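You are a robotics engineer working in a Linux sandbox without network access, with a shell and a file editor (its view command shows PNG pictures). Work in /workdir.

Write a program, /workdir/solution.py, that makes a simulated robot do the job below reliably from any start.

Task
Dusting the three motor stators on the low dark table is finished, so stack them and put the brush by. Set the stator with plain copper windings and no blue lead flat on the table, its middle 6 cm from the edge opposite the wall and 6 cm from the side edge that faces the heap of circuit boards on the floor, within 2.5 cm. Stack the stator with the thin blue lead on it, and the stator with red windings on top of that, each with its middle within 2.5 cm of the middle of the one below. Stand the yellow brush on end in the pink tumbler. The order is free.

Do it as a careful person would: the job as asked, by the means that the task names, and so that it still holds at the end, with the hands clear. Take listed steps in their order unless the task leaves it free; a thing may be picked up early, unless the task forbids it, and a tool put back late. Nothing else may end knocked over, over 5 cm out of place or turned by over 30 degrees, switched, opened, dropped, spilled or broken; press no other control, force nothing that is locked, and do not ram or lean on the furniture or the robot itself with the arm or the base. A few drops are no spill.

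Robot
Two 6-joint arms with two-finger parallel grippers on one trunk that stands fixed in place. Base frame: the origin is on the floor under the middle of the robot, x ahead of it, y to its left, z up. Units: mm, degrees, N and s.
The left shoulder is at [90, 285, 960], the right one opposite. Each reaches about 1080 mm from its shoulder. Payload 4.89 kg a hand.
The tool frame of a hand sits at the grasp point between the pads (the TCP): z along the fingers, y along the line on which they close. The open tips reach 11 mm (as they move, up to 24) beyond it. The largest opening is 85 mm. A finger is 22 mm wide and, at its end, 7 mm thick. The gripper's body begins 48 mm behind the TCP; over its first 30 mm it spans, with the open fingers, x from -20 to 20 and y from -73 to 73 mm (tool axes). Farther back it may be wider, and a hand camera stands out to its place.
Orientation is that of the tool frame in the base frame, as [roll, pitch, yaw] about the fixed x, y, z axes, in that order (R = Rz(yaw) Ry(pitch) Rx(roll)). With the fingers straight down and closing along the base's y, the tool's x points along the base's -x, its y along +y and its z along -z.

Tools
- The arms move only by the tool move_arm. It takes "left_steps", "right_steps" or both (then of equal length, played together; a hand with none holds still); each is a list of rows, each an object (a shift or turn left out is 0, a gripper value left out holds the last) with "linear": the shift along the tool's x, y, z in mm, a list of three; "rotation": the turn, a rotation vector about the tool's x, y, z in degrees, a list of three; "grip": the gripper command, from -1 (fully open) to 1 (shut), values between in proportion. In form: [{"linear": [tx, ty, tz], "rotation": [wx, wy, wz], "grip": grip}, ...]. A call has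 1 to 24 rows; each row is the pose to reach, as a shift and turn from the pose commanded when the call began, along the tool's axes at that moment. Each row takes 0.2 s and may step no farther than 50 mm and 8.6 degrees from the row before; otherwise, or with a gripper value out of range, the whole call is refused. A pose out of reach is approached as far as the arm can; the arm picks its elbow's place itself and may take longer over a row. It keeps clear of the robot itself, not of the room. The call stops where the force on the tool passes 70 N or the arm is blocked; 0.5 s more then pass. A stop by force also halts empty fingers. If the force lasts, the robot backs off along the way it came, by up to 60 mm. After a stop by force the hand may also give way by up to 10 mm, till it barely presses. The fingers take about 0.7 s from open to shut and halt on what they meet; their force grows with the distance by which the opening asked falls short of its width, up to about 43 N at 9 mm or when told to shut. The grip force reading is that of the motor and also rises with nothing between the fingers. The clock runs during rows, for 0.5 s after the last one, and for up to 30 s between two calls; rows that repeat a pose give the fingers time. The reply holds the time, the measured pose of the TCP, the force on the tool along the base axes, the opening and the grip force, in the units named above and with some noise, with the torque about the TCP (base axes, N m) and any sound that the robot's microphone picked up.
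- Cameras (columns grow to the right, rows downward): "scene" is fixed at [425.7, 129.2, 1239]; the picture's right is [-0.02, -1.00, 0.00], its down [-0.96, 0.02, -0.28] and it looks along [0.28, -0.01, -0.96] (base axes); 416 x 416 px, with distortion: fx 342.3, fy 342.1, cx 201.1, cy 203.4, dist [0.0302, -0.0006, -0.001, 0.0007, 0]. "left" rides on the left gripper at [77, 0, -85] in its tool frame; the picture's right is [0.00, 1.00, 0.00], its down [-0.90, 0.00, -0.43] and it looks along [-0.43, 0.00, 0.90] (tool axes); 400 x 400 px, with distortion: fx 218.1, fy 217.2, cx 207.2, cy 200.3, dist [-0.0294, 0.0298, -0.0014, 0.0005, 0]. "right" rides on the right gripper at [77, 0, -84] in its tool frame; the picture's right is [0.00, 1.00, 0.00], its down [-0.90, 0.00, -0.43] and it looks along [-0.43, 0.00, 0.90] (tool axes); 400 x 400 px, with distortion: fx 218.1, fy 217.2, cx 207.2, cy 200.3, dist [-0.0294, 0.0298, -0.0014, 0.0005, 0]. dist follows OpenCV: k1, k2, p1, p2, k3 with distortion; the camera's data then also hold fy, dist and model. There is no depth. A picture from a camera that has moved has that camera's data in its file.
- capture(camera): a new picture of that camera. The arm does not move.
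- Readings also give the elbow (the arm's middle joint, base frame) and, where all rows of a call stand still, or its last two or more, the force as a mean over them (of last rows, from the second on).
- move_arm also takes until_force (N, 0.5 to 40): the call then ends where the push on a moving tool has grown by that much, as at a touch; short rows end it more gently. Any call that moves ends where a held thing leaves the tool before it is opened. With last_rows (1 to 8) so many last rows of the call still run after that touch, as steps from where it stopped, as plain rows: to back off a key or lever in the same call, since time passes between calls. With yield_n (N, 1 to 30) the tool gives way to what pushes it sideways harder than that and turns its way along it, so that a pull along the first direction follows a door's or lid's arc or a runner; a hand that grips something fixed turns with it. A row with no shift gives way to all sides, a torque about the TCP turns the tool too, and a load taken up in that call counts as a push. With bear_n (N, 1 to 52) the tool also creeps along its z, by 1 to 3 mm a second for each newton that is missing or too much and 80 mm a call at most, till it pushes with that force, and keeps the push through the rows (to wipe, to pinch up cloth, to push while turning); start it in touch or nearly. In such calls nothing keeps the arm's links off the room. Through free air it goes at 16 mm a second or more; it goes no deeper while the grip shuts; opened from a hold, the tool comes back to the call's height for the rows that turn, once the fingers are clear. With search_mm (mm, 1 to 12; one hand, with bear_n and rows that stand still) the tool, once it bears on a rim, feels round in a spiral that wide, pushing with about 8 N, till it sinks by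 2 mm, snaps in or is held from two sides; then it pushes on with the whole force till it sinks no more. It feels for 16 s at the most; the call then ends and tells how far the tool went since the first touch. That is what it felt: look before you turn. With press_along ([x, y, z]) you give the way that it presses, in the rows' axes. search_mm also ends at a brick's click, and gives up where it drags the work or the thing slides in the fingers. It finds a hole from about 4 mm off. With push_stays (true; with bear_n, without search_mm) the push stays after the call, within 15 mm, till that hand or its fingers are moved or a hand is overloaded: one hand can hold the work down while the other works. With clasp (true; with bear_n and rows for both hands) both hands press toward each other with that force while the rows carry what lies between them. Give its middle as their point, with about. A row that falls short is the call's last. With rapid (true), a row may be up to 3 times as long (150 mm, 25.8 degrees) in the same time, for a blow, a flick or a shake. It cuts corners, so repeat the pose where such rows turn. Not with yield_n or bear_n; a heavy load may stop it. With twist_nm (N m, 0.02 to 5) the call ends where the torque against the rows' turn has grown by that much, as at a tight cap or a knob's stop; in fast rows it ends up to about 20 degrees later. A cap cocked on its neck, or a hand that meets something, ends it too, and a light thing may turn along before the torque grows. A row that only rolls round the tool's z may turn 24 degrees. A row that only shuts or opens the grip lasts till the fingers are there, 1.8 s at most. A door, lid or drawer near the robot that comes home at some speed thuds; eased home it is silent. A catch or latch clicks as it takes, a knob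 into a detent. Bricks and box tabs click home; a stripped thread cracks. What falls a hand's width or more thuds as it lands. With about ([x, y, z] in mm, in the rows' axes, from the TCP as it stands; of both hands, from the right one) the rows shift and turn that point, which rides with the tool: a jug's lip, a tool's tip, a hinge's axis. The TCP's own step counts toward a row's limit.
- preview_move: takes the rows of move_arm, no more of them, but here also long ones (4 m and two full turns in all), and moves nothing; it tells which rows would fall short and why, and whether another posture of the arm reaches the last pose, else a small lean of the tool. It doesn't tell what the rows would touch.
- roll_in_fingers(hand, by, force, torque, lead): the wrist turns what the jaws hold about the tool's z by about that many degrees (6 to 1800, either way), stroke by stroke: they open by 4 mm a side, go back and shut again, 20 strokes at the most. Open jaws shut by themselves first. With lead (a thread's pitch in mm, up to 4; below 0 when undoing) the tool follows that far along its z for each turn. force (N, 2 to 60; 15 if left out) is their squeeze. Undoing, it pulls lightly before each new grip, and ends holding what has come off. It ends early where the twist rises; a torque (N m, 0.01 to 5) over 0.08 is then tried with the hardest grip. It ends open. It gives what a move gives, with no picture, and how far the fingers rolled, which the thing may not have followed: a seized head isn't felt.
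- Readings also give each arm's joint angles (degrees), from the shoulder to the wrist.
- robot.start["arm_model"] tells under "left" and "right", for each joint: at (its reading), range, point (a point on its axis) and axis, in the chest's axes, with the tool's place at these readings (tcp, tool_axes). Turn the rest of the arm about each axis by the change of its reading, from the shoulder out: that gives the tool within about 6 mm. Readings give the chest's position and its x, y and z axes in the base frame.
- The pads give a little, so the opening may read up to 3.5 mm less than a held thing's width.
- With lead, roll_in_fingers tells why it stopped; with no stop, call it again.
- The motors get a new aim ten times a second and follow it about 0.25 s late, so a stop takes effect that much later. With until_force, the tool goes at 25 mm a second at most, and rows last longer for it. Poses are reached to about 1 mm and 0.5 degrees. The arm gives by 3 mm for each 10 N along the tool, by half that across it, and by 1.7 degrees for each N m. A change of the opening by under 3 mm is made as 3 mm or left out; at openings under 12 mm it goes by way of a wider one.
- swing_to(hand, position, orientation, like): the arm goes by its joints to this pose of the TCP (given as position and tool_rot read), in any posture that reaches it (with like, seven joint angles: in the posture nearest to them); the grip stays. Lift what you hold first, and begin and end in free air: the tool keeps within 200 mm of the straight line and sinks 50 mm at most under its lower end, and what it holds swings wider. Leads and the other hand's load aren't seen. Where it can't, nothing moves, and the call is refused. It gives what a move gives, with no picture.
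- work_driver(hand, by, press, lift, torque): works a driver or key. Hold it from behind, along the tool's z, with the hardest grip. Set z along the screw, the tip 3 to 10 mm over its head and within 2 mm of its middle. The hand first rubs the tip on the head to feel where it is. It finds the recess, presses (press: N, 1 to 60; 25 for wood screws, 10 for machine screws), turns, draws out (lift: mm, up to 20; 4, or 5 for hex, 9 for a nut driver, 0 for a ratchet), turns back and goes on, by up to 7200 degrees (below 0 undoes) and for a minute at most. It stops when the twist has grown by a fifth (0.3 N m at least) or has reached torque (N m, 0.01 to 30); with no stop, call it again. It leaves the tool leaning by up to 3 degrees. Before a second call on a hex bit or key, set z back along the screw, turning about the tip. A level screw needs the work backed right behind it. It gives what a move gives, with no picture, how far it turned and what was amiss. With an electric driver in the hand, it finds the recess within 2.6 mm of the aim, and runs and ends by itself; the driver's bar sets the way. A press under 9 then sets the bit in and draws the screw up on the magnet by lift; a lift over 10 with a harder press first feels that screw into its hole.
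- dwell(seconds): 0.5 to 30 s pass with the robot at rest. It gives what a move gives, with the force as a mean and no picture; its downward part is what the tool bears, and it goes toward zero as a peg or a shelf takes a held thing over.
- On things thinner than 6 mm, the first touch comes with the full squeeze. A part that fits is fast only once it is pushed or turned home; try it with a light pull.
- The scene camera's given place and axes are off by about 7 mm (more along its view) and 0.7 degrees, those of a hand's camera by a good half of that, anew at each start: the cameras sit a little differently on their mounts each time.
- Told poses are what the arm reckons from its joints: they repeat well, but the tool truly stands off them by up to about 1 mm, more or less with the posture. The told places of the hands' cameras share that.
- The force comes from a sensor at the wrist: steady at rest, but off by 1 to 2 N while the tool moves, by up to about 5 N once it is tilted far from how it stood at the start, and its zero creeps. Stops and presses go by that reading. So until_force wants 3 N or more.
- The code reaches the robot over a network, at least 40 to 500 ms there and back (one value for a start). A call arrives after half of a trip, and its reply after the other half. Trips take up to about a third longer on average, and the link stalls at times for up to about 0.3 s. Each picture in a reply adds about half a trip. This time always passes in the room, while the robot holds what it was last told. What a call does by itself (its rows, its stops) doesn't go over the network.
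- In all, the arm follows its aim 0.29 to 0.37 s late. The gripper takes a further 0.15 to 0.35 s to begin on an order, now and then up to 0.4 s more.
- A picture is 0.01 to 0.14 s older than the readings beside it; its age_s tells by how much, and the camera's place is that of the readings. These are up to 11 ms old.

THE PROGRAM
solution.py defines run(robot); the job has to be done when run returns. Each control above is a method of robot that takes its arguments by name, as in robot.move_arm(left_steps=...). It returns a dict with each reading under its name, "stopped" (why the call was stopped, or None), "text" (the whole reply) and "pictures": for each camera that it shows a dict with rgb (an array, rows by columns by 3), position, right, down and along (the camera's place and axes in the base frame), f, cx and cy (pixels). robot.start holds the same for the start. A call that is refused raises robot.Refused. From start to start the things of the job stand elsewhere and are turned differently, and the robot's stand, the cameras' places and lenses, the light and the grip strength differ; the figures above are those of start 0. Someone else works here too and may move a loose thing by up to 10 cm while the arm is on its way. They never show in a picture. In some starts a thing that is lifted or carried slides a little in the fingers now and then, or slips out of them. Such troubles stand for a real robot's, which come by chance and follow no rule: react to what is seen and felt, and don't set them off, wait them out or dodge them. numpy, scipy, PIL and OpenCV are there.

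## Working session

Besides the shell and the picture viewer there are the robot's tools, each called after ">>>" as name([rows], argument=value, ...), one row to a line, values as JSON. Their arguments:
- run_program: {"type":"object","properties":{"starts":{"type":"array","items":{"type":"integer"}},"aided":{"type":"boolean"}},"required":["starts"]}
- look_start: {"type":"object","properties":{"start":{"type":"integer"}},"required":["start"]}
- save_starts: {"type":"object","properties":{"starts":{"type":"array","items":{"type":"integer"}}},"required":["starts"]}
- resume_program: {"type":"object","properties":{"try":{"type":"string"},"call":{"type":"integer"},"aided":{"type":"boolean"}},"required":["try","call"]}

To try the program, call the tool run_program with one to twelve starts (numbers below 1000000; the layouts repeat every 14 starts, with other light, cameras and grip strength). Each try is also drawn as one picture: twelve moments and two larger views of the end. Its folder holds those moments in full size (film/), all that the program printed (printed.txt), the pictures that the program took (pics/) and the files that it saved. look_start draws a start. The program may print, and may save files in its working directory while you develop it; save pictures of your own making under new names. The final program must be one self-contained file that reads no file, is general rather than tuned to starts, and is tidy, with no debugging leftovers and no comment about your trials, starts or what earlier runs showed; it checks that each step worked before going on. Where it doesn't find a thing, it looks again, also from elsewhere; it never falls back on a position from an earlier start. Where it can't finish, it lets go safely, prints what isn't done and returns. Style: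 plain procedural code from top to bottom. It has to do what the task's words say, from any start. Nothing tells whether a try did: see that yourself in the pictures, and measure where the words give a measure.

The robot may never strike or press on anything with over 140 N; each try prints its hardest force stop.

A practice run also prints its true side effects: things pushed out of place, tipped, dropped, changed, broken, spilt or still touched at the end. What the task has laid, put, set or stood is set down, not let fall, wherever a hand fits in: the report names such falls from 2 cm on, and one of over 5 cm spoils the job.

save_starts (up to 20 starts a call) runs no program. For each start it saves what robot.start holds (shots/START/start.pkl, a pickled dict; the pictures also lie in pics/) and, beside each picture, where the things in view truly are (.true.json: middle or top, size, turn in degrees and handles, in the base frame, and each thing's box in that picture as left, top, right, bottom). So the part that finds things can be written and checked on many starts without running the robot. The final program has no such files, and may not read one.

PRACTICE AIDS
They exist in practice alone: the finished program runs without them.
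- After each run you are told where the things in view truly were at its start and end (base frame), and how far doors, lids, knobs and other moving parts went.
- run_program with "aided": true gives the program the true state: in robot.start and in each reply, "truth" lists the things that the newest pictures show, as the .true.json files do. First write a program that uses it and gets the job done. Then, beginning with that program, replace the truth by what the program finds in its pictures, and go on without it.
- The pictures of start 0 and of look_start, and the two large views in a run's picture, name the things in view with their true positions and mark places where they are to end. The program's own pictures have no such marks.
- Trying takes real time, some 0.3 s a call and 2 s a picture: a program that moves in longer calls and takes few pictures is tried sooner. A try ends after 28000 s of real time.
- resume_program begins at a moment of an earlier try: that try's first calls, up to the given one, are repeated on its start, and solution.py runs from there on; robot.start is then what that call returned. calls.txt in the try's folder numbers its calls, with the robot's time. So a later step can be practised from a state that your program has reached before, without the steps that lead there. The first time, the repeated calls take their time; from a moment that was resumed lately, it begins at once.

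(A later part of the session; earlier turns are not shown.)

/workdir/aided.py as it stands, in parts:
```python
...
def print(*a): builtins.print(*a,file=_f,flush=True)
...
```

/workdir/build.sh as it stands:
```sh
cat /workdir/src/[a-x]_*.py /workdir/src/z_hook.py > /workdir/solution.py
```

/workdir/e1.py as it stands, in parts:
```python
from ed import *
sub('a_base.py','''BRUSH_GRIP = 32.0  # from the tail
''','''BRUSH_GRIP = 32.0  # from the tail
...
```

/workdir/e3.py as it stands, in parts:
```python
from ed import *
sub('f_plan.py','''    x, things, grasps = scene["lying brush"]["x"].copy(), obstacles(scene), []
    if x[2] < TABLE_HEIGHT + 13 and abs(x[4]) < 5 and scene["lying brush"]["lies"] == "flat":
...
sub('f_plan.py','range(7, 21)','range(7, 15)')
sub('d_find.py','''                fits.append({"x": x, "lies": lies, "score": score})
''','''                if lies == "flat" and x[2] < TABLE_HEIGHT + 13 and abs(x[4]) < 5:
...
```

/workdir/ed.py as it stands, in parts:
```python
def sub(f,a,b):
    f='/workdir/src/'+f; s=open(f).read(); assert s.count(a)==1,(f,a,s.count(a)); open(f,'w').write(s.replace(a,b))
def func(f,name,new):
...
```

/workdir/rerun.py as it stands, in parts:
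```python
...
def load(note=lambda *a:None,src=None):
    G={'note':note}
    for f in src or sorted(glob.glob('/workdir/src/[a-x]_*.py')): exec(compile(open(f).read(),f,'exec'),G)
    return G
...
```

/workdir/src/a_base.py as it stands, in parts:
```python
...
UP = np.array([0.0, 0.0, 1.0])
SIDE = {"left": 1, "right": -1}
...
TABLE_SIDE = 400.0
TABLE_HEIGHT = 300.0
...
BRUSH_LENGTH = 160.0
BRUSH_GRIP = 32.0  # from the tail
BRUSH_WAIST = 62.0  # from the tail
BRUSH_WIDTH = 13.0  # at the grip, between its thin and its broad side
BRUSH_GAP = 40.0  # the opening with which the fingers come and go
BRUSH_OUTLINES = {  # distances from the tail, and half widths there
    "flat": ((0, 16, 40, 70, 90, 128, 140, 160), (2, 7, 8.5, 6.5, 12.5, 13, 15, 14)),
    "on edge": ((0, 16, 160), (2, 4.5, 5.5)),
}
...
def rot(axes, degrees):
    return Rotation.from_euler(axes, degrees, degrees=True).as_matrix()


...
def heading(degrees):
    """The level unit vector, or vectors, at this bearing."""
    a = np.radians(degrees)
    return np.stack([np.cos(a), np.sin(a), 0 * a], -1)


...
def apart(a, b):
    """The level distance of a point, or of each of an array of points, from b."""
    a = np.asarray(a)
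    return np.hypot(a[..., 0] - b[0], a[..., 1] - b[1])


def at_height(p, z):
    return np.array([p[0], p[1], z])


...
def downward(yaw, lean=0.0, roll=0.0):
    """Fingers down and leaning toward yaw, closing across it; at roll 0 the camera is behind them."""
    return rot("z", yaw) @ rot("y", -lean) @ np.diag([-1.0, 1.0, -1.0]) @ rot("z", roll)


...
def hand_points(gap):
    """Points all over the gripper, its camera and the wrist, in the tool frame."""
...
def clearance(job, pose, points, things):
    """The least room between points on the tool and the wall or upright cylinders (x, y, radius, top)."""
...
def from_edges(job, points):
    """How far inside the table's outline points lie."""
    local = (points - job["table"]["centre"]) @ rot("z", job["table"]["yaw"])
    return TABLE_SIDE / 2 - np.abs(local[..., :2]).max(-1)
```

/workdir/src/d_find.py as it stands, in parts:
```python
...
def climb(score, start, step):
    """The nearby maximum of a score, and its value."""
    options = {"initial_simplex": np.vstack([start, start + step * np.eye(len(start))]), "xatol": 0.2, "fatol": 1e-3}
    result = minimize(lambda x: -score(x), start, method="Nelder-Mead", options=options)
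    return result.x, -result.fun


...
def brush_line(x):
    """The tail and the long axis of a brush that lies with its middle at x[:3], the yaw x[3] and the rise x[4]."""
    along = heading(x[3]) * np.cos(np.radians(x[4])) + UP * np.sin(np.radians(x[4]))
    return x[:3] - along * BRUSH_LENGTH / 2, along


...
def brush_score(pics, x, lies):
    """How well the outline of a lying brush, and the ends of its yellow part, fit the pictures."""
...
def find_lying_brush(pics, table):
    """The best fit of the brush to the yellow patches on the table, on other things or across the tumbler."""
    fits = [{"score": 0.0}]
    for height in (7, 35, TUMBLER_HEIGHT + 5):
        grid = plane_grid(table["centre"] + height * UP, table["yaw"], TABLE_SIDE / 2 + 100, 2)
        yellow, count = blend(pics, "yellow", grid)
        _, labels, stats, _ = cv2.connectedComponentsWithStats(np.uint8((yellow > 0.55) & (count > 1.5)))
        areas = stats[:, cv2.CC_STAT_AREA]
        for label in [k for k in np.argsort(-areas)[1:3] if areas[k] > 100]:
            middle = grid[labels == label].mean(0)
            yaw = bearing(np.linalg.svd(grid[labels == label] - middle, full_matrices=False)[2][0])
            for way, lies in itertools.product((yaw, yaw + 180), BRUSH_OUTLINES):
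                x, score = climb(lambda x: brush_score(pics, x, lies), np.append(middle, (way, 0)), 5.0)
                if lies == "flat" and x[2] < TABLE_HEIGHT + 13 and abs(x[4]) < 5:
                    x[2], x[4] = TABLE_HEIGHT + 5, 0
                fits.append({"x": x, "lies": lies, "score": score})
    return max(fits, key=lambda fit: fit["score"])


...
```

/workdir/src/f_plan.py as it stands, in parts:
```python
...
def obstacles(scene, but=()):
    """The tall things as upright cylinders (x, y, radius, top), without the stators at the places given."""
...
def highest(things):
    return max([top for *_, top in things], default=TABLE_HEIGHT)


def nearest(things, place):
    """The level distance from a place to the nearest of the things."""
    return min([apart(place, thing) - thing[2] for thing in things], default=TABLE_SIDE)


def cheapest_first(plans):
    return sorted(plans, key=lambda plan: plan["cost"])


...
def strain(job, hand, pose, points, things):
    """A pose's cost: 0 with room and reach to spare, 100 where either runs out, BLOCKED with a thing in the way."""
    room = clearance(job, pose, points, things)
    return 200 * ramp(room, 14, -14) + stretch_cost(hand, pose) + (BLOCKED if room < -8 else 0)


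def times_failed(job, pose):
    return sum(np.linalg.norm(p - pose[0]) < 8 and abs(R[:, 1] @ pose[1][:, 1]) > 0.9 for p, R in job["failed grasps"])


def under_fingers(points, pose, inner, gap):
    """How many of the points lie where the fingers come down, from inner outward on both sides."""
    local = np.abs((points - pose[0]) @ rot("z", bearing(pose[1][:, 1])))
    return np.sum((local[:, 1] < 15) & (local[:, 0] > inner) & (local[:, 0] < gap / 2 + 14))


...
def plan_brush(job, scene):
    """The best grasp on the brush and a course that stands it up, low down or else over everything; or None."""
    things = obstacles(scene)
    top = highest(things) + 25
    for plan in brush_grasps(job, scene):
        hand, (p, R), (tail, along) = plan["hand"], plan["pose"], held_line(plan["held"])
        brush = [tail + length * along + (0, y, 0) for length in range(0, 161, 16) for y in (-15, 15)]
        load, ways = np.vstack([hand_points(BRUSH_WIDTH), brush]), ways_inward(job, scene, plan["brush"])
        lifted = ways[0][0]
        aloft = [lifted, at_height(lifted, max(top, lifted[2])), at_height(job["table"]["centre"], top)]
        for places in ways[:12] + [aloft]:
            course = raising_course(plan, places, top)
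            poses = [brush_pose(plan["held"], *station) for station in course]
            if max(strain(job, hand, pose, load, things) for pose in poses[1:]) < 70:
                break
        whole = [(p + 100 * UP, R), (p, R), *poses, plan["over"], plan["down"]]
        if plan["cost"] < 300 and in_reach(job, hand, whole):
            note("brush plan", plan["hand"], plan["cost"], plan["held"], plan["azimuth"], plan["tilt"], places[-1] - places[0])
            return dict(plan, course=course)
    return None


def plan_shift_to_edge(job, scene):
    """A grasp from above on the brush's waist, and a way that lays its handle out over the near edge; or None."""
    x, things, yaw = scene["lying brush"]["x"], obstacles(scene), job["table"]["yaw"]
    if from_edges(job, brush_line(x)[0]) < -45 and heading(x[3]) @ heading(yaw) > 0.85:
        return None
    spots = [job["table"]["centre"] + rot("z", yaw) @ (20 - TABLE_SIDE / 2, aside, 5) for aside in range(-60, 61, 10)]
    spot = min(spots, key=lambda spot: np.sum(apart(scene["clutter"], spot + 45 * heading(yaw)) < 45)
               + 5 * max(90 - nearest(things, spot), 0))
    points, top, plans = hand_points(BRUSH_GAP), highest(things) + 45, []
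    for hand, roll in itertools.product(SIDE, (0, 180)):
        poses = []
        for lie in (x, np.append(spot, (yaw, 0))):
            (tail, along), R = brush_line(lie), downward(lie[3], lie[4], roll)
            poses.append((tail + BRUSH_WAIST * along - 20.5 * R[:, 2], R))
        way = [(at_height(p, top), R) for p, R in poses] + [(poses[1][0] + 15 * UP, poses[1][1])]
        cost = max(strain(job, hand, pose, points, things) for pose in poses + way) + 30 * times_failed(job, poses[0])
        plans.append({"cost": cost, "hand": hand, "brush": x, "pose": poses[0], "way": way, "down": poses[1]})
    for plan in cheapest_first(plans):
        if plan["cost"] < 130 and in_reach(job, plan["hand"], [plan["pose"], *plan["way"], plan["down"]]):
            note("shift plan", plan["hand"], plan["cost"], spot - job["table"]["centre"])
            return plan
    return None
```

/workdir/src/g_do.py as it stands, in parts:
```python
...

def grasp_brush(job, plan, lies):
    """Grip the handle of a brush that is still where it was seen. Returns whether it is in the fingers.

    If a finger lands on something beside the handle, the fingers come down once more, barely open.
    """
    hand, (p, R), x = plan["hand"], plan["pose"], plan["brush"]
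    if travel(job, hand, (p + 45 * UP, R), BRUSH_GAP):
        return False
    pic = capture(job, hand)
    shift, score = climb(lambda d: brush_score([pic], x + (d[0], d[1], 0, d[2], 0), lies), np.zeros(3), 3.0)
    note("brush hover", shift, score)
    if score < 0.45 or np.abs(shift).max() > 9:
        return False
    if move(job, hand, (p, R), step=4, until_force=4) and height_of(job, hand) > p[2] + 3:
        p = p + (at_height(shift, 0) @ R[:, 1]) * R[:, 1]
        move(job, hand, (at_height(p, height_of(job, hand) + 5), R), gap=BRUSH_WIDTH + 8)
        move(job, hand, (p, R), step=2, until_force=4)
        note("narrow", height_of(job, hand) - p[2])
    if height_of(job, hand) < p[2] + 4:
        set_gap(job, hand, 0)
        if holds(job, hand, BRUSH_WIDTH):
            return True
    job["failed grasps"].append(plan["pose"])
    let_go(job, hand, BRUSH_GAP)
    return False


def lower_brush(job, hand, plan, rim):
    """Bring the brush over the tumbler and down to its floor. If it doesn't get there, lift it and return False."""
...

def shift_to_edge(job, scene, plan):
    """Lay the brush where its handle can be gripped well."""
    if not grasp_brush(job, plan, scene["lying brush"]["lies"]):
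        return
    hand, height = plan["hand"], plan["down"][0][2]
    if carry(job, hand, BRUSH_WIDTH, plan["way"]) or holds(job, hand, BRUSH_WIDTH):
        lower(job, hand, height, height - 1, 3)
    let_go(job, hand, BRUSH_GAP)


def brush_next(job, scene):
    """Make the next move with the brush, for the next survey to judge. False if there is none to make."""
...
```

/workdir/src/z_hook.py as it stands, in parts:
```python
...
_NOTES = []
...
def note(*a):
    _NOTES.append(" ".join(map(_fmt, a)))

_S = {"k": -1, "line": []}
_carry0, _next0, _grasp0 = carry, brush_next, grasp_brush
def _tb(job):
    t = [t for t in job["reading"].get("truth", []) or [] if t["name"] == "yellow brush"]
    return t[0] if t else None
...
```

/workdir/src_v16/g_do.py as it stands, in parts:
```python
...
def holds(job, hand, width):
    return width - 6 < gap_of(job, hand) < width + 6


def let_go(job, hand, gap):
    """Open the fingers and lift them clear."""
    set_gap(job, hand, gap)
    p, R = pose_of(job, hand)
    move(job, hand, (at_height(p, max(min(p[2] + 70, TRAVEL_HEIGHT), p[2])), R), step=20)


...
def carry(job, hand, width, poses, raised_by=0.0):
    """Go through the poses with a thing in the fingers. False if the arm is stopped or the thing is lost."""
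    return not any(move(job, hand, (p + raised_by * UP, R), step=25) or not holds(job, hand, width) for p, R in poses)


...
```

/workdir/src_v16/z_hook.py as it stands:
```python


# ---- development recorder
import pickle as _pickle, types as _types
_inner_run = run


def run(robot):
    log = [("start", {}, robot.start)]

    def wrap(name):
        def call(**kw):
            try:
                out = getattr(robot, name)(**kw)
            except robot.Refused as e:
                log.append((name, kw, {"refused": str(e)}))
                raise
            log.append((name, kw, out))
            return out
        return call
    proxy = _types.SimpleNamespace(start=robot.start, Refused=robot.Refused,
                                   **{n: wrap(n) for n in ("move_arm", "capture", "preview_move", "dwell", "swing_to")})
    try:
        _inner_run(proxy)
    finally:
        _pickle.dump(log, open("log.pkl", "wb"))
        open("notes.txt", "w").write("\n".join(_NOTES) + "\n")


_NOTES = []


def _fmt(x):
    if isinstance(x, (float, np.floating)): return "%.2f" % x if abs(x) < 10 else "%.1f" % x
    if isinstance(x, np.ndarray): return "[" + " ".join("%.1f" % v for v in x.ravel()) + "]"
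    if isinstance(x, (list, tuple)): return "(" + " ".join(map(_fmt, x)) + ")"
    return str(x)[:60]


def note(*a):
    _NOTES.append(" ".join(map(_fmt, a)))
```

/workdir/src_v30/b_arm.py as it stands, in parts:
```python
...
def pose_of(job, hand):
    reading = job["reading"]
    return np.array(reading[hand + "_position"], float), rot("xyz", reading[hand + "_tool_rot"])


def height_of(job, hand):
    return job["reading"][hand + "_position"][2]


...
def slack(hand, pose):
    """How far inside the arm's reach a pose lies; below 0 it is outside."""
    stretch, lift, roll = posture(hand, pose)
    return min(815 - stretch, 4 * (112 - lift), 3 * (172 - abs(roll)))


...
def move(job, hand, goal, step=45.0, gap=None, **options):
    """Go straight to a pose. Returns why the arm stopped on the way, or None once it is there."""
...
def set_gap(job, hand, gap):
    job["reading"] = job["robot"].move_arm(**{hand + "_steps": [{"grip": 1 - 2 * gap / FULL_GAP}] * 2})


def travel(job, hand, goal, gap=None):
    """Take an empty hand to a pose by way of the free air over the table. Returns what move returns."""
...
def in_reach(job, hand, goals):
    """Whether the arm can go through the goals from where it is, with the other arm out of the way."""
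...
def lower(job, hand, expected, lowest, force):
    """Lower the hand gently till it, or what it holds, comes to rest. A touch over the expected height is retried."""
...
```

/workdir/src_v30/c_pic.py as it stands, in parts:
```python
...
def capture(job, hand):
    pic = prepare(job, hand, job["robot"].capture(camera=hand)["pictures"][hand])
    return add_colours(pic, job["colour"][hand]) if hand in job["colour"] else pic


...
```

```bash
cd /workdir && cat > e4.py <<'E'
from ed import *
sub('a_base.py','BRUSH_WAIST = 62.0  # from the tail\n','')
func('f_plan.py','plan_shift_to_edge','''
def edge_spot(job, scene):
    """The barest place for the brush's middle at which its handle lies out over the table's near edge."""
    table, things = job["table"], obstacles(scene)
    spots = [table["centre"] + rot("z", table["yaw"]) @ (20 - TABLE_SIDE / 2, aside, 5) for aside in range(-60, 61, 10)]
    return min(spots, key=lambda spot: np.sum(apart(scene["clutter"], spot + 45 * heading(table["yaw"])) < 45)
               + 5 * max(90 - nearest(things, spot), 0))


def pinch_pose(x, from_tail, lean, roll):
    """The pose that has a lying brush between the fingertips, with these just clear of what it lies on."""
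    (tail, along), R = brush_line(x), downward(x[3], x[4] + lean, roll)
    return tail + from_tail * along - (20.5 + 0.2 * abs(lean)) * R[:, 2], R


def plan_shift_to_edge(job, scene):
    """The best grasp from above on a brush that is not at the near edge, and a way that lays it there; or None."""
    x, lies, yaw = scene["lying brush"]["x"], scene["lying brush"]["lies"], job["table"]["yaw"]
    if from_edges(job, brush_line(x)[0]) < -45 and heading(x[3]) @ heading(yaw) > 0.85:
        return None
    at_edge, things, plans = np.append(edge_spot(job, scene), (yaw, 0)), obstacles(scene), []
    for from_tail, lean, roll in itertools.product((28, 45, 62, 100, 118), (0, -20, 20), (0, 180)):
        width = 2 * np.interp(from_tail + np.array([-11, 0, 11]), *BRUSH_OUTLINES[lies]).max()
        points, pose, down = hand_points(width + 12), *(pinch_pose(lie, from_tail, lean, roll) for lie in (x, at_edge))
        way = [(at_height(p, highest(things) + 50), R) for p, R in (pose, down)] + [(down[0] + 15 * UP, down[1])]
        cost = (0.3 * abs(from_tail - 85) + abs(lean) + 50 * times_failed(job, pose)
                + 1.5 * under_fingers(scene["clutter"], pose, width / 2 + 5, width + 8))
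        for hand in SIDE:
            plans.append({"hand": hand, "brush": x, "width": width, "gap": width + 12, "pose": pose, "way": way,
                          "down": down, "cost": cost + max(strain(job, hand, at, points, things) for at in (pose, down))})
    for plan in cheapest_first(plans)[:30]:
        if plan["cost"] < 300 and in_reach(job, plan["hand"], [plan["pose"], *plan["way"], plan["down"]]):
            note("shift plan", plan["hand"], plan["cost"], plan["width"], at_edge[:3] - job["table"]["centre"])
            return plan
    return None
''')
sub('f_plan.py','''            return dict(plan, course=course)''','''            return dict(plan, course=course, width=BRUSH_WIDTH + 3, gap=BRUSH_GAP)''')
E
python3 e4.py && cat > tshift2.py <<'E'
import pickle,numpy as np,rerun,itertools,time
G=rerun.load(lambda *a:None); G['in_reach']=lambda job,hand,goals: min(G['slack'](hand,g) for g in goals)>-3; globals().update(G); R=pickle.load(open('bs.pkl','rb'))
np.set_printoptions(precision=0,suppress=True); last=None
for n,(d,job,scene) in enumerate(R):
    if scene['lying brush'] is None: continue
    x=scene['lying brush']['x']; c=job['table']['centre']; job['failed grasps']=[]
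    if from_edges(job,brush_line(x)[0])<-45: continue
    key=(d,len(scene['stators']),tuple(int(apart(s['centre'],job['goal'])<20) for s in scene['stators'].values()))
    if key==last: continue
    last=key; t=time.time(); p=plan_shift_to_edge(job,scene); t=time.time()-t
    s=''
    if p:
        tail,along=brush_line(x); pos,Rm=p['pose']
        s='%s cost %d at %d lean %d room %d slack %d'%(p['hand'][0],p['cost'],(pos+22*Rm[:,2]-tail)@along,np.degrees(np.arcsin(Rm[:,2]@along)),clearance(job,p['pose'],hand_points(p['gap']),obstacles(scene)),slack(p['hand'],p['pose']))
    print(n,d[5:],(x-np.append(c,(0,0)))[[0,1,3]],s,'%.1fs'%t)
E
python3 tshift2.py
```

```text
1 031_start1 [ -32. -152.   96.] r cost 52 at 28 lean 0 room 12 slack 57 0.1s
5 031_start1 [ -32. -152.   96.] l cost 51 at 28 lean 0 room 11 slack 22 0.1s
12 031_start2 [-110.  -39.   12.] l cost 4 at 99 lean 0 room 19 slack 78 0.1s
15 031_start3 [-135.  -41.    2.] l cost 4 at 99 lean 0 room 23 slack 76 0.1s
18 031_start4 [ -38. -116.   89.] l cost 124 at 118 lean -20 room 0 slack 61 0.1s
20 031_start4 [ -38. -116.   89.] l cost 127 at 118 lean -20 room 0 slack 60 0.1s
21 031_start4 [ -38. -116.   89.] l cost 9 at 117 lean 0 room 16 slack 60 0.1s
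28 031_start5 [ -75. -142.   79.] l cost 87 at 118 lean -20 room 5 slack 72 0.1s
33 031_start6 [-144.  -75.   -1.] l cost 12 at 45 lean 0 room 22 slack 84 0.1s
36 031_start7 [ 22. -52. 130.] l cost 36 at 118 lean 0 room 21 slack 71 0.1s
38 031_start7 [ 22. -52. 130.] l cost 36 at 117 lean 0 room 21 slack 71 0.1s
39 031_start7 [ 21. -51. 130.] l cost 8 at 62 lean 0 room 46 slack 60 0.1s
46 031_start7 [ 22. -57. 138.] l cost 24 at 118 lean 0 room 41 slack 57 0.1s
51 031_start9 [ 59. -81. 154.] l cost 112 at 44 lean 0 room 8 slack 51 0.1s
55 032_start1 [ 25. -24. 213.] l cost 25 at 99 lean 20 room 13 slack 59 0.1s
59 032_start2 [-58. -94. 118.] l cost 25 at 100 lean -20 room 13 slack 73 0.1s
61 032_start2 [-58. -94. 118.] l cost 9 at 118 lean 0 room 15 slack 79 0.1s
62 032_start2 [-58. -94. 118.] l cost 29 at 118 lean -20 room 19 slack 75 0.1s
65 032_start3 [ 13.  37. 233.] l cost 23 at 118 lean 0 room 12 slack 65 0.1s
67 032_start3 [ 12.  37. 232.] l cost 21 at 117 lean 0 room 12 slack 64 0.1s
68 032_start3 [ 13.  37. 233.] l cost 34 at 117 lean 0 room 11 slack 65 0.1s
71 032_start3 [ 13.  37. 233.] l cost 4 at 100 lean 0 room 93 slack 65 0.1s
79 032_start4 [ 52. -80. 134.] l cost 204 at 118 lean -19 room 5 slack 46 0.1s
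81 032_start4 [ 52. -80. 135.] l cost 196 at 118 lean -20 room 5 slack 46 0.1s
82 032_start4 [ 53. -80. 135.] l cost 40 at 62 lean -20 room 23 slack 27 0.1s
83 032_start4 [ 53. -80. 135.] l cost 38 at 62 lean -19 room 23 slack 27 0.1s
88 032_start5 [ 33. -83. 154.] l cost 184 at 28 lean 0 room -3 slack 23 0.1s
90 032_start5 [ 33. -83. 154.] l cost 174 at 28 lean 0 room -4 slack 23 0.1s
91 032_start5 [ 33. -83. 154.] r cost 4 at 99 lean 0 room 19 slack 22 0.1s
94 032_start7 [ 37. -75. 123.] l cost 118 at 118 lean -19 room 17 slack 60 0.1s
96 032_start7 [ 37. -75. 123.] l cost 131 at 118 lean -19 room 17 slack 59 0.1s
97 032_start7 [ 37. -75. 123.] l cost 18 at 62 lean 0 room 12 slack 44 0.1s
```

```bash
cd /workdir && cat > e5.py <<'E'
from ed import *
sub('f_plan.py','if plan["cost"] < 300 and in_reach(job, plan["hand"], [plan["pose"], *plan["way"]','if plan["cost"] < 160 and in_reach(job, plan["hand"], [plan["pose"], *plan["way"]')
sub('f_plan.py','width=BRUSH_WIDTH + 3, gap=BRUSH_GAP','width=BRUSH_WIDTH, gap=BRUSH_GAP')
func('g_do.py','grasp_brush','''
def grasp_brush(job, plan, lies):
    """Grip a brush that is still where it was seen. Returns whether it is in the fingers.

    If a finger lands on something beside the brush, the fingers come down once more, barely open.
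    """
    hand, (p, R), x = plan["hand"], plan["pose"], plan["brush"]
    if travel(job, hand, (p + 45 * UP, R), plan["gap"]):
        return False
    pic = capture(job, hand)
    shift, score = climb(lambda d: brush_score([pic], x + (d[0], d[1], 0, d[2], 0), lies), np.zeros(3), 3.0)
    note("brush hover", shift, score)
    if score < 0.45 or np.abs(shift).max() > 9:
        return False
    seen = x[:3] + at_height(shift, 0) + rot("z", shift[2]) @ (p - x[:3])
    p = p + ((seen - p) @ R[:, 1]) * R[:, 1]
    if move(job, hand, (p, R), step=4, until_force=4) and height_of(job, hand) > p[2] + 3:
        move(job, hand, (at_height(p, height_of(job, hand) + 5), R), gap=plan["width"] + 6)
        move(job, hand, (p, R), step=2, until_force=4)
        note("narrow", height_of(job, hand) - p[2])
    if height_of(job, hand) < p[2] + 4:
        set_gap(job, hand, 0)
        if holds(job, hand, plan["width"]):
            return True
    job["failed grasps"].append(plan["pose"])
    let_go(job, hand, plan["gap"])
    return False
''')
func('g_do.py','shift_to_edge','''
def shift_to_edge(job, scene, plan):
    """Lay the brush where its handle can be gripped well."""
    if not grasp_brush(job, plan, scene["lying brush"]["lies"]):
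        return
    hand, height = plan["hand"], plan["down"][0][2]
    carry(job, hand, plan["width"], plan["way"])
    if holds(job, hand, plan["width"]):
        lower(job, hand, height, height - 1, 3)
    let_go(job, hand, plan["gap"])
''')
E
python3 e5.py; grep -h 'brush hover' runs/01[3-6]*/notes.txt runs/029*/notes.txt | tr -d '[]' | awk '{c=cos(12*3.14159/180); s=sin(12*3.14159/180); printf "%.1f ", -$3*s+$4*c - $5*3.14159/180*60} END {print ""}'
```

```text
-0.3 2.8 0.1 -0.3 0.4 -0.8 -0.5 -1.3 -1.2 -0.7 -0.1 -1.0 0.1 -0.4 -0.1 -1.2 -3.3 0.5 -0.3 -0.7 -2.2 -0.4 -0.7 0.0 -1.8 -0.5 -2.2 -4.1 1.4 -1.0 -0.9 33.9 -2.2 -1.2 -0.4 1.3 -0.4 -1.7 -1.2 -0.2 -0.1 0.2 -0.5 -0.8 -1.4 -0.6 -0.5 -0.2 -1.4 -1.3 -1.3 -0.6 -1.0 -0.8 -2.4 -3.9 -4.0 1.6 1.2 1.0 -0.4 -0.2 -0.0 
```

```bash
cd /workdir && python3 - <<'E'
s=open('src/hook_drop2.txt').read()
s=s.replace('''    ok = _grasp0(job, plan, lies)
''','''    t = _tb(job); n = len(_NOTES)
    ok = _grasp0(job, plan, lies)
    if t:
        p, R = plan["pose"]; c = np.array(t["centre"]); a = heading(t["turn"]) if "turn" in t else None
        _S["line"].append("lat %.1f->%.1f" % ((p - c) @ R[:, 1], (pose_of(job, plan["hand"])[0] - c) @ R[:, 1]) + " %s" % [l for l in _NOTES[n:] if "narrow" in l])
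''')
s=s.replace('else "shift"','else "shift w%d" % plan["width"]')
open('src/hook_drop2.txt','w').write(s)
E
(cat src/hook_plain.txt; sed -e 's/@K@/{648:6, 638:7, 549:7, 650:8, 550:8, 764:3, 597:7}/' -e 's/@D@/7/' src/hook_drop2.txt) > src/z_hook.py && sh build.sh && python3 -c "import solution"
```

```text
(no output)
```

>>> run_program(starts=[1,2,3,4,5,7], aided=true)

```text
start 1: the program ran to its end; ended at 789 s after 375 calls; force stops 0; side effects: none; picture: runs/033_start1/film.png
truly, at the start (base frame, mm): copper stator middle [632.0, 16.0, 326.0], turned 124.0 degrees; low table middle [732.0, 140.0, 150.0], turned -90.0 degrees; stator with a blue lead middle [737.0, 1.0, 324.0], turned -98.0 degrees; red stator middle [725.0, 221.0, 319.0], turned -128.0 degrees; yellow brush middle [544.0, 133.0, 305.0], turned 12.0 degrees; pink tumbler middle [868.0, -30.0, 349.0], turned -10.0 degrees; plastic lever middle [668.0, 288.0, 303.0], turned 7.0 degrees; small red screwdriver middle [724.0, 308.0, 306.0], turned 8.0 degrees; brown screwdriver middle [716.0, 161.0, 313.0], turned -32.0 degrees; yellow screwdriver middle [788.0, 228.0, 309.0], turned -45.0 degrees; white capacitor middle [608.0, 182.0, 303.0], turned -82.0 degrees; small dark blue capacitor middle [648.0, 177.0, 305.0], turned -20.0 degrees; pale blue box capacitor middle [633.0, 181.0, 302.0], turned -38.0 degrees; small dark blue capacitor middle [625.0, 173.0, 303.0], turned -15.0 degrees; small black capacitor middle [627.0, 165.0, 303.0], turned 7.0 degrees; ceramic resistor middle [657.0, 168.0, 302.0], turned 2.0 degrees
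truly, at the end (base frame, mm): copper stator middle [593.0, -2.0, 326.0], turned 124.0 degrees; low table middle [732.0, 140.0, 150.0], turned -90.0 degrees; stator with a blue lead middle [583.0, -10.0, 373.0], turned -128.0 degrees; red stator middle [594.0, 0.0, 413.0], turned -128.0 degrees; yellow brush middle [686.0, 219.0, 305.0], turned -42.0 degrees; pink tumbler middle [868.0, -30.0, 349.0], turned -10.0 degrees; plastic lever middle [668.0, 288.0, 303.0], turned 7.0 degrees; small red screwdriver middle [724.0, 308.0, 306.0], turned 8.0 degrees
[-188.   -8.    5.   12.    0.] True lat -0.0->-0.2 [] r [32.  7. 60.] flat cost 39 gap 16.3 True: DROP6 -> [-52.  72.  17.]
[-54.  73.  22. -50.  10.] True lat -0.7->-1.9 [] l shift w16 flat cost 47 gap 28.5 False: -> [-52.  73.  17.]
[-54.  73.  22. -49.  10.] True lat -1.5->-1.0 [] l shift w16 flat cost 51 gap 28.5 False: -> [-52.  73.  17.]
[-54.  73.  22. -50.  11.] True lat -1.4->-2.0 [] l shift w16 flat cost 83 gap 28.9 False: -> [-52.  72.  17.]
[-54.  73.  22. -49.  10.] True lat -1.3->-2.2 [] l shift w16 flat cost 100 gap 29.3 False: -> [-52.  73.  17.]
[-54.  73.  22. -48.  10.] True lat -1.7->-2.6 [] l shift w16 flat cost 109 gap 28.9 False: -> [-53.  72.  17.]
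[-55.  72.  23. -48.  11.] True lat -1.2->-1.7 ['narrow 0.15'] l shift w16 flat cost 99 gap 28.9 False: -> [-54.  71.  16.]
[-56.  71.  22. -49.  10.] True lat -0.9->-1.6 [] l shift w16 flat cost 118 gap 28.1 False: -> [-52.  71.  12.]
stack move
stack move
stack move
Not done: the brush does not stand in the tumbler

start 2: the program ran to its end; ended at 267 s after 126 calls; force stops 0; side effects: none; picture: runs/033_start2/film.png
truly, at the start (base frame, mm): copper stator middle [645.0, -7.0, 326.0], turned -56.0 degrees; low table middle [732.0, 140.0, 150.0], turned -90.0 degrees; stator with a blue lead middle [737.0, 1.0, 324.0], turned -98.0 degrees; red stator middle [725.0, 221.0, 319.0], turned -128.0 degrees; yellow brush middle [544.0, 133.0, 305.0], turned 12.0 degrees; pink tumbler middle [870.0, -20.0, 349.0], turned -90.0 degrees; brown screwdriver middle [716.0, 161.0, 313.0], turned -32.0 degrees; plastic lever middle [668.0, 288.0, 303.0], turned 7.0 degrees; small dark blue capacitor middle [648.0, 177.0, 305.0], turned -20.0 degrees; pale blue box capacitor middle [633.0, 181.0, 302.0], turned -38.0 degrees; white capacitor middle [608.0, 182.0, 303.0], turned -82.0 degrees; small dark blue capacitor middle [625.0, 173.0, 303.0], turned -15.0 degrees; small red screwdriver middle [724.0, 308.0, 306.0], turned 8.0 degrees; yellow screwdriver middle [788.0, 228.0, 309.0], turned -45.0 degrees; ceramic resistor middle [657.0, 168.0, 302.0], turned 2.0 degrees; beige plastic scrap middle [678.0, 156.0, 304.0], turned -70.0 degrees
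truly, at the end (base frame, mm): copper stator middle [645.0, -7.0, 326.0], turned -56.0 degrees; low table middle [732.0, 140.0, 150.0], turned -90.0 degrees; stator with a blue lead middle [738.0, 1.0, 324.0], turned -97.0 degrees; red stator middle [725.0, 221.0, 319.0], turned -128.0 degrees; yellow brush middle [887.0, -13.0, 382.0], turned -164.0 degrees; pink tumbler middle [870.0, -20.0, 349.0], turned -90.0 degrees; plastic lever middle [668.0, 288.0, 303.0], turned 7.0 degrees; small red screwdriver middle [724.0, 308.0, 306.0], turned 8.0 degrees
[-189.  -10.    5.   12.    0.] True lat -0.7->-1.6 [] l [32.  7. 50.] flat cost 30 gap 16.4 True: DROP7 -> [ -36. -112.    5.]
[ -38. -111.    5.  101.    0.] True lat -2.3->-1.2 [] l shift w26 flat cost 84 gap 26.0 True: -> [-179.  -53.    5.]
[-182.  -52.    5.    1.    0.] True lat -0.6->-1.0 [] r [32.  7. 55.] flat cost 29 gap 16.4 True: -> [ 157. -156.   82.]
Not done: the copper stator is not in its place in the stack
Not done: the blue stator is not in its place in the stack
Not done: the red stator is not in its place in the stack
Not done: the job was broken off (KeyError('end'))

start 3: the program ran to its end; ended at 339 s after 149 calls; force stops 0; side effects: none; picture: runs/033_start3/film.png
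truly, at the start (base frame, mm): copper stator middle [619.0, -70.0, 326.0], turned 93.0 degrees; low table middle [732.0, 90.0, 150.0], turned -90.0 degrees; stator with a blue lead middle [760.0, -66.0, 324.0], turned -2.0 degrees; red stator middle [725.0, 171.0, 319.0], turned -128.0 degrees; yellow brush middle [544.0, 83.0, 305.0], turned 12.0 degrees; pink tumbler middle [870.0, -70.0, 349.0], turned -90.0 degrees; small red screwdriver middle [724.0, 258.0, 306.0], turned 8.0 degrees; adapter cord middle [928.0, -116.0, 391.0]; plastic lever middle [668.0, 238.0, 303.0], turned 7.0 degrees; yellow screwdriver middle [788.0, 178.0, 309.0], turned -45.0 degrees; brown screwdriver middle [716.0, 111.0, 313.0], turned -32.0 degrees; remote control middle [814.0, 190.0, 311.0], turned -49.0 degrees; small dark blue capacitor middle [648.0, 127.0, 305.0], turned -20.0 degrees; pale blue box capacitor middle [633.0, 131.0, 302.0], turned -38.0 degrees
truly, at the end (base frame, mm): copper stator middle [619.0, -70.0, 326.0], turned 93.0 degrees; low table middle [732.0, 90.0, 150.0], turned -90.0 degrees; stator with a blue lead middle [760.0, -66.0, 324.0], turned -2.0 degrees; red stator middle [725.0, 171.0, 319.0], turned -128.0 degrees; yellow brush middle [887.0, -63.0, 382.0], turned -167.0 degrees; pink tumbler middle [870.0, -70.0, 349.0], turned -90.0 degrees; plastic lever middle [668.0, 238.0, 303.0], turned 7.0 degrees
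[-188.   -8.    5.   12.    0.] True lat -1.6->0.5 [] r [32.  7. 55.] flat cost 25 gap 16.5 True: DROP7 -> [53. 42. 24.]
[ 54.  43.  27. 219.  -7.] True lat -0.3->-0.6 [] l shift w16 flat cost 36 gap 27.9 False: -> [55. 40. 24.]
[ 56.  41.  26. 218.  -6.] True lat 0.2->1.4 [] l shift w15 flat cost 30 gap 13.2 True: -> [-178.  -42.    5.]
[-178.  -40.    5.   -0.    0.] True lat -1.5->0.3 [] r [32.  7. 55.] flat cost 25 gap 16.5 True: -> [ 155. -156.   82.]
Not done: the copper stator is not in its place in the stack
Not done: the blue stator is not in its place in the stack
Not done: the red stator is not in its place in the stack
Not done: the job was broken off (KeyError('end'))

start 4: the program ran to its end; ended at 618 s after 298 calls; force stops 0; side effects: none; picture: runs/033_start4/film.png
truly, at the start (base frame, mm): copper stator middle [633.0, 17.0, 326.0], turned 105.0 degrees; low table middle [732.0, 140.0, 150.0], turned -90.0 degrees; stator with a blue lead middle [737.0, 1.0, 324.0], turned -98.0 degrees; red stator middle [725.0, 221.0, 319.0], turned -128.0 degrees; yellow brush middle [544.0, 133.0, 305.0], turned 12.0 degrees; pink tumbler middle [870.0, -20.0, 349.0], turned -90.0 degrees; brown screwdriver middle [716.0, 161.0, 313.0], turned -32.0 degrees; plastic lever middle [668.0, 288.0, 303.0], turned 7.0 degrees; white capacitor middle [608.0, 182.0, 303.0], turned -82.0 degrees; pale blue box capacitor middle [633.0, 181.0, 302.0], turned -38.0 degrees; small red screwdriver middle [724.0, 308.0, 306.0], turned 8.0 degrees; ceramic resistor middle [657.0, 168.0, 302.0], turned 2.0 degrees; yellow screwdriver middle [788.0, 228.0, 309.0], turned -45.0 degrees; beige plastic scrap middle [678.0, 156.0, 304.0], turned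 -70.0 degrees; remote control middle [814.0, 240.0, 311.0], turned -49.0 degrees; white plastic scrap middle [562.0, 41.0, 301.0], turned -80.0 degrees
truly, at the end (base frame, mm): copper stator middle [592.0, -2.0, 326.0], turned 104.0 degrees; low table middle [732.0, 140.0, 150.0], turned -90.0 degrees; stator with a blue lead middle [584.0, -10.0, 373.0], turned -128.0 degrees; red stator middle [594.0, 2.0, 413.0], turned -128.0 degrees; yellow brush middle [886.0, -13.0, 381.0], turned -150.0 degrees; pink tumbler middle [870.0, -20.0, 349.0], turned -90.0 degrees; plastic lever middle [668.0, 288.0, 303.0], turned 7.0 degrees; small red screwdriver middle [724.0, 308.0, 306.0], turned 8.0 degrees
[-188.   -8.    5.   12.    0.] True lat 0.8->0.4 [] l [32.  7. 50.] flat cost 37 gap 16.3 True: DROP8 -> [ 47. -90.   5.]
[ 48. -91.   5. 125.   0.] True lat 0.0->1.1 ['narrow 6.70'] l shift w26 flat cost 159 gap 38.8 False: -> [ 47. -90.   5.]
[ 48. -91.   5. 126.   0.] False  -> [ 47. -90.   5.]
[ 48. -90.   5. 125.   0.] False  -> [ 47. -90.   5.]
stack move
[ 47. -91.   5. 125.   0.] False  -> [ 47. -90.   5.]
stack move
[ 48. -91.   5. 125.   0.] True lat 0.0->-0.2 ['narrow 5.50'] l shift w25 flat cost 7 gap 37.2 False: -> [ 47. -90.   5.]
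[ 47. -91.   5. 125.   0.] True lat 0.1->1.6 [] l shift w15 flat cost 26 gap 14.1 True: -> [-180.  -10.    5.]
[-180.  -10.    5.    0.    0.] True lat 0.3->-0.3 [] r [32.  7. 60.] flat cost 50 gap 16.3 True: -> [ 154. -153.   81.]
stack move

start 5: the program ran to its end; ended at 302 s after 122 calls; force stops 0; side effects: none; picture: runs/033_start5/film.png
truly, at the start (base frame, mm): copper stator middle [567.0, -17.0, 326.0], turned 151.0 degrees; low table middle [682.0, 140.0, 150.0], turned -90.0 degrees; stator with a blue lead middle [687.0, 1.0, 324.0], turned -98.0 degrees; red stator middle [675.0, 221.0, 319.0], turned -128.0 degrees; yellow brush middle [494.0, 133.0, 305.0], turned 12.0 degrees; pink tumbler middle [820.0, -20.0, 349.0], turned -90.0 degrees; plastic lever middle [618.0, 288.0, 303.0], turned 7.0 degrees; brown screwdriver middle [666.0, 161.0, 313.0], turned -32.0 degrees; small red screwdriver middle [674.0, 308.0, 306.0], turned 8.0 degrees; yellow screwdriver middle [738.0, 228.0, 309.0], turned -45.0 degrees; small dark blue capacitor middle [598.0, 177.0, 305.0], turned -20.0 degrees; white capacitor middle [558.0, 182.0, 303.0], turned -82.0 degrees; pale blue box capacitor middle [583.0, 181.0, 302.0], turned -38.0 degrees; small dark blue capacitor middle [575.0, 173.0, 303.0], turned -15.0 degrees; small black capacitor middle [577.0, 165.0, 303.0], turned 7.0 degrees; ceramic resistor middle [607.0, 168.0, 302.0], turned 2.0 degrees
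truly, at the end (base frame, mm): copper stator middle [567.0, -17.0, 326.0], turned 151.0 degrees; low table middle [682.0, 140.0, 150.0], turned -90.0 degrees; stator with a blue lead middle [687.0, 1.0, 324.0], turned -98.0 degrees; red stator middle [675.0, 221.0, 319.0], turned -128.0 degrees; yellow brush middle [838.0, -25.0, 382.0], turned 160.0 degrees; pink tumbler middle [820.0, -20.0, 349.0], turned -90.0 degrees; plastic lever middle [618.0, 288.0, 303.0], turned 7.0 degrees; small red screwdriver middle [674.0, 308.0, 306.0], turned 8.0 degrees; yellow screwdriver middle [738.0, 228.0, 309.0], turned -45.0 degrees; brown screwdriver middle [666.0, 161.0, 313.0], turned -32.0 degrees
[-187.   -9.    5.   12.    0.] True lat 1.6->-0.0 [] l [32.  7. 55.] flat cost 20 gap 16.4 True: DROP8 -> [ 46. -73.  11.]
[ 45. -72.  14. 156.  -6.] True lat 0.1->0.8 [] l shift w26 flat cost 142 gap 26.4 True: -> [-180.  -41.    5.]
[-182.  -42.    5.    2.    0.] True lat 1.2->-0.1 [] l [32.  7. 55.] flat cost 20 gap 16.4 True: -> [ 158. -165.   82.]
Not done: the copper stator is not in its place in the stack
Not done: the blue stator is not in its place in the stack
Not done: the red stator is not in its place in the stack
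Not done: the job was broken off (KeyError('end'))

start 7: the program ran to its end; ended at 258 s after 125 calls; force stops 0; side effects: none; picture: runs/033_start7/film.png
truly, at the start (base frame, mm): copper stator middle [570.0, 29.0, 326.0], turned -171.0 degrees; low table middle [682.0, 140.0, 150.0], turned -90.0 degrees; stator with a blue lead middle [687.0, 1.0, 324.0], turned -98.0 degrees; red stator middle [675.0, 221.0, 319.0], turned -128.0 degrees; yellow brush middle [494.0, 133.0, 305.0], turned 12.0 degrees; pink tumbler middle [776.0, -26.0, 349.0], turned -163.0 degrees; adapter cord middle [878.0, -66.0, 391.0]; yellow screwdriver middle [738.0, 228.0, 309.0], turned -45.0 degrees; small red screwdriver middle [674.0, 308.0, 306.0], turned 8.0 degrees; remote control middle [764.0, 240.0, 311.0], turned -49.0 degrees; plastic lever middle [618.0, 288.0, 303.0], turned 7.0 degrees; brown screwdriver middle [666.0, 161.0, 313.0], turned -32.0 degrees; pump cover middle [783.0, 143.0, 311.0], turned -75.0 degrees; small dark blue capacitor middle [598.0, 177.0, 305.0], turned -20.0 degrees; beige plastic scrap middle [628.0, 156.0, 304.0], turned -70.0 degrees; ceramic resistor middle [607.0, 168.0, 302.0], turned 2.0 degrees
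truly, at the end (base frame, mm): copper stator middle [570.0, 29.0, 326.0], turned -171.0 degrees; low table middle [682.0, 140.0, 150.0], turned -90.0 degrees; stator with a blue lead middle [687.0, 1.0, 324.0], turned -98.0 degrees; red stator middle [675.0, 221.0, 319.0], turned -128.0 degrees; yellow brush middle [794.0, -34.0, 382.0], turned 159.0 degrees; pink tumbler middle [776.0, -26.0, 349.0], turned -163.0 degrees; plastic lever middle [618.0, 288.0, 303.0], turned 7.0 degrees; small red screwdriver middle [674.0, 308.0, 306.0], turned 8.0 degrees; yellow screwdriver middle [738.0, 228.0, 309.0], turned -45.0 degrees; brown screwdriver middle [666.0, 161.0, 313.0], turned -32.0 degrees
[-189.   -7.    5.   12.    0.] True lat 1.4->1.3 [] l [32.  7. 55.] flat cost 18 gap 16.3 True: DROP7 -> [ 21. -70.   6.]
[ 22. -70.   5. 141.   0.] True lat -0.2->0.6 [] l shift w26 flat cost 29 gap 25.9 True: -> [-179.   -1.    5.]
[-179.   -2.    5.    1.    0.] True lat 1.4->1.9 [] l [32.  7. 60.] flat cost 23 gap 16.3 True: -> [ 111. -173.   82.]
Not done: the copper stator is not in its place in the stack
Not done: the blue stator is not in its place in the stack
Not done: the red stator is not in its place in the stack
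Not done: the job was broken off (KeyError('end'))
```

```bash
cd /workdir && cat > e6.py <<'E'
from ed import *
sub('d_find.py','''                if lies == "flat" and x[2] < TABLE_HEIGHT + 13 and abs(x[4]) < 5:
                    x[2], x[4] = TABLE_HEIGHT + 5, 0
                fits.append({"x": x, "lies": lies, "score": score})
''','''                x[2] -= BRUSH_THICKNESS / 2  # what is seen is its upper face
                if lies == "flat" and x[2] < TABLE_HEIGHT + 9 and abs(x[4]) < 5:
                    x[2], x[4] = TABLE_HEIGHT + 5, 0
                fits.append({"x": x, "lies": lies, "score": score})
''')
sub('a_base.py','''BRUSH_GRIP = 32.0  # from the tail
''','''BRUSH_THICKNESS = 9.0
BRUSH_GRIP = 32.0  # from the tail
''')
E
python3 e6.py
(cat src/hook_plain.txt; sed -e 's/@K@/{648:6, 638:8, 549:7, 650:7, 550:9, 557:7, 597:6}/' -e 's/@D@/6/' src/hook_drop2.txt) > src/z_hook.py && sh build.sh && python3 -c "import solution"
```

```text
(no output)
```

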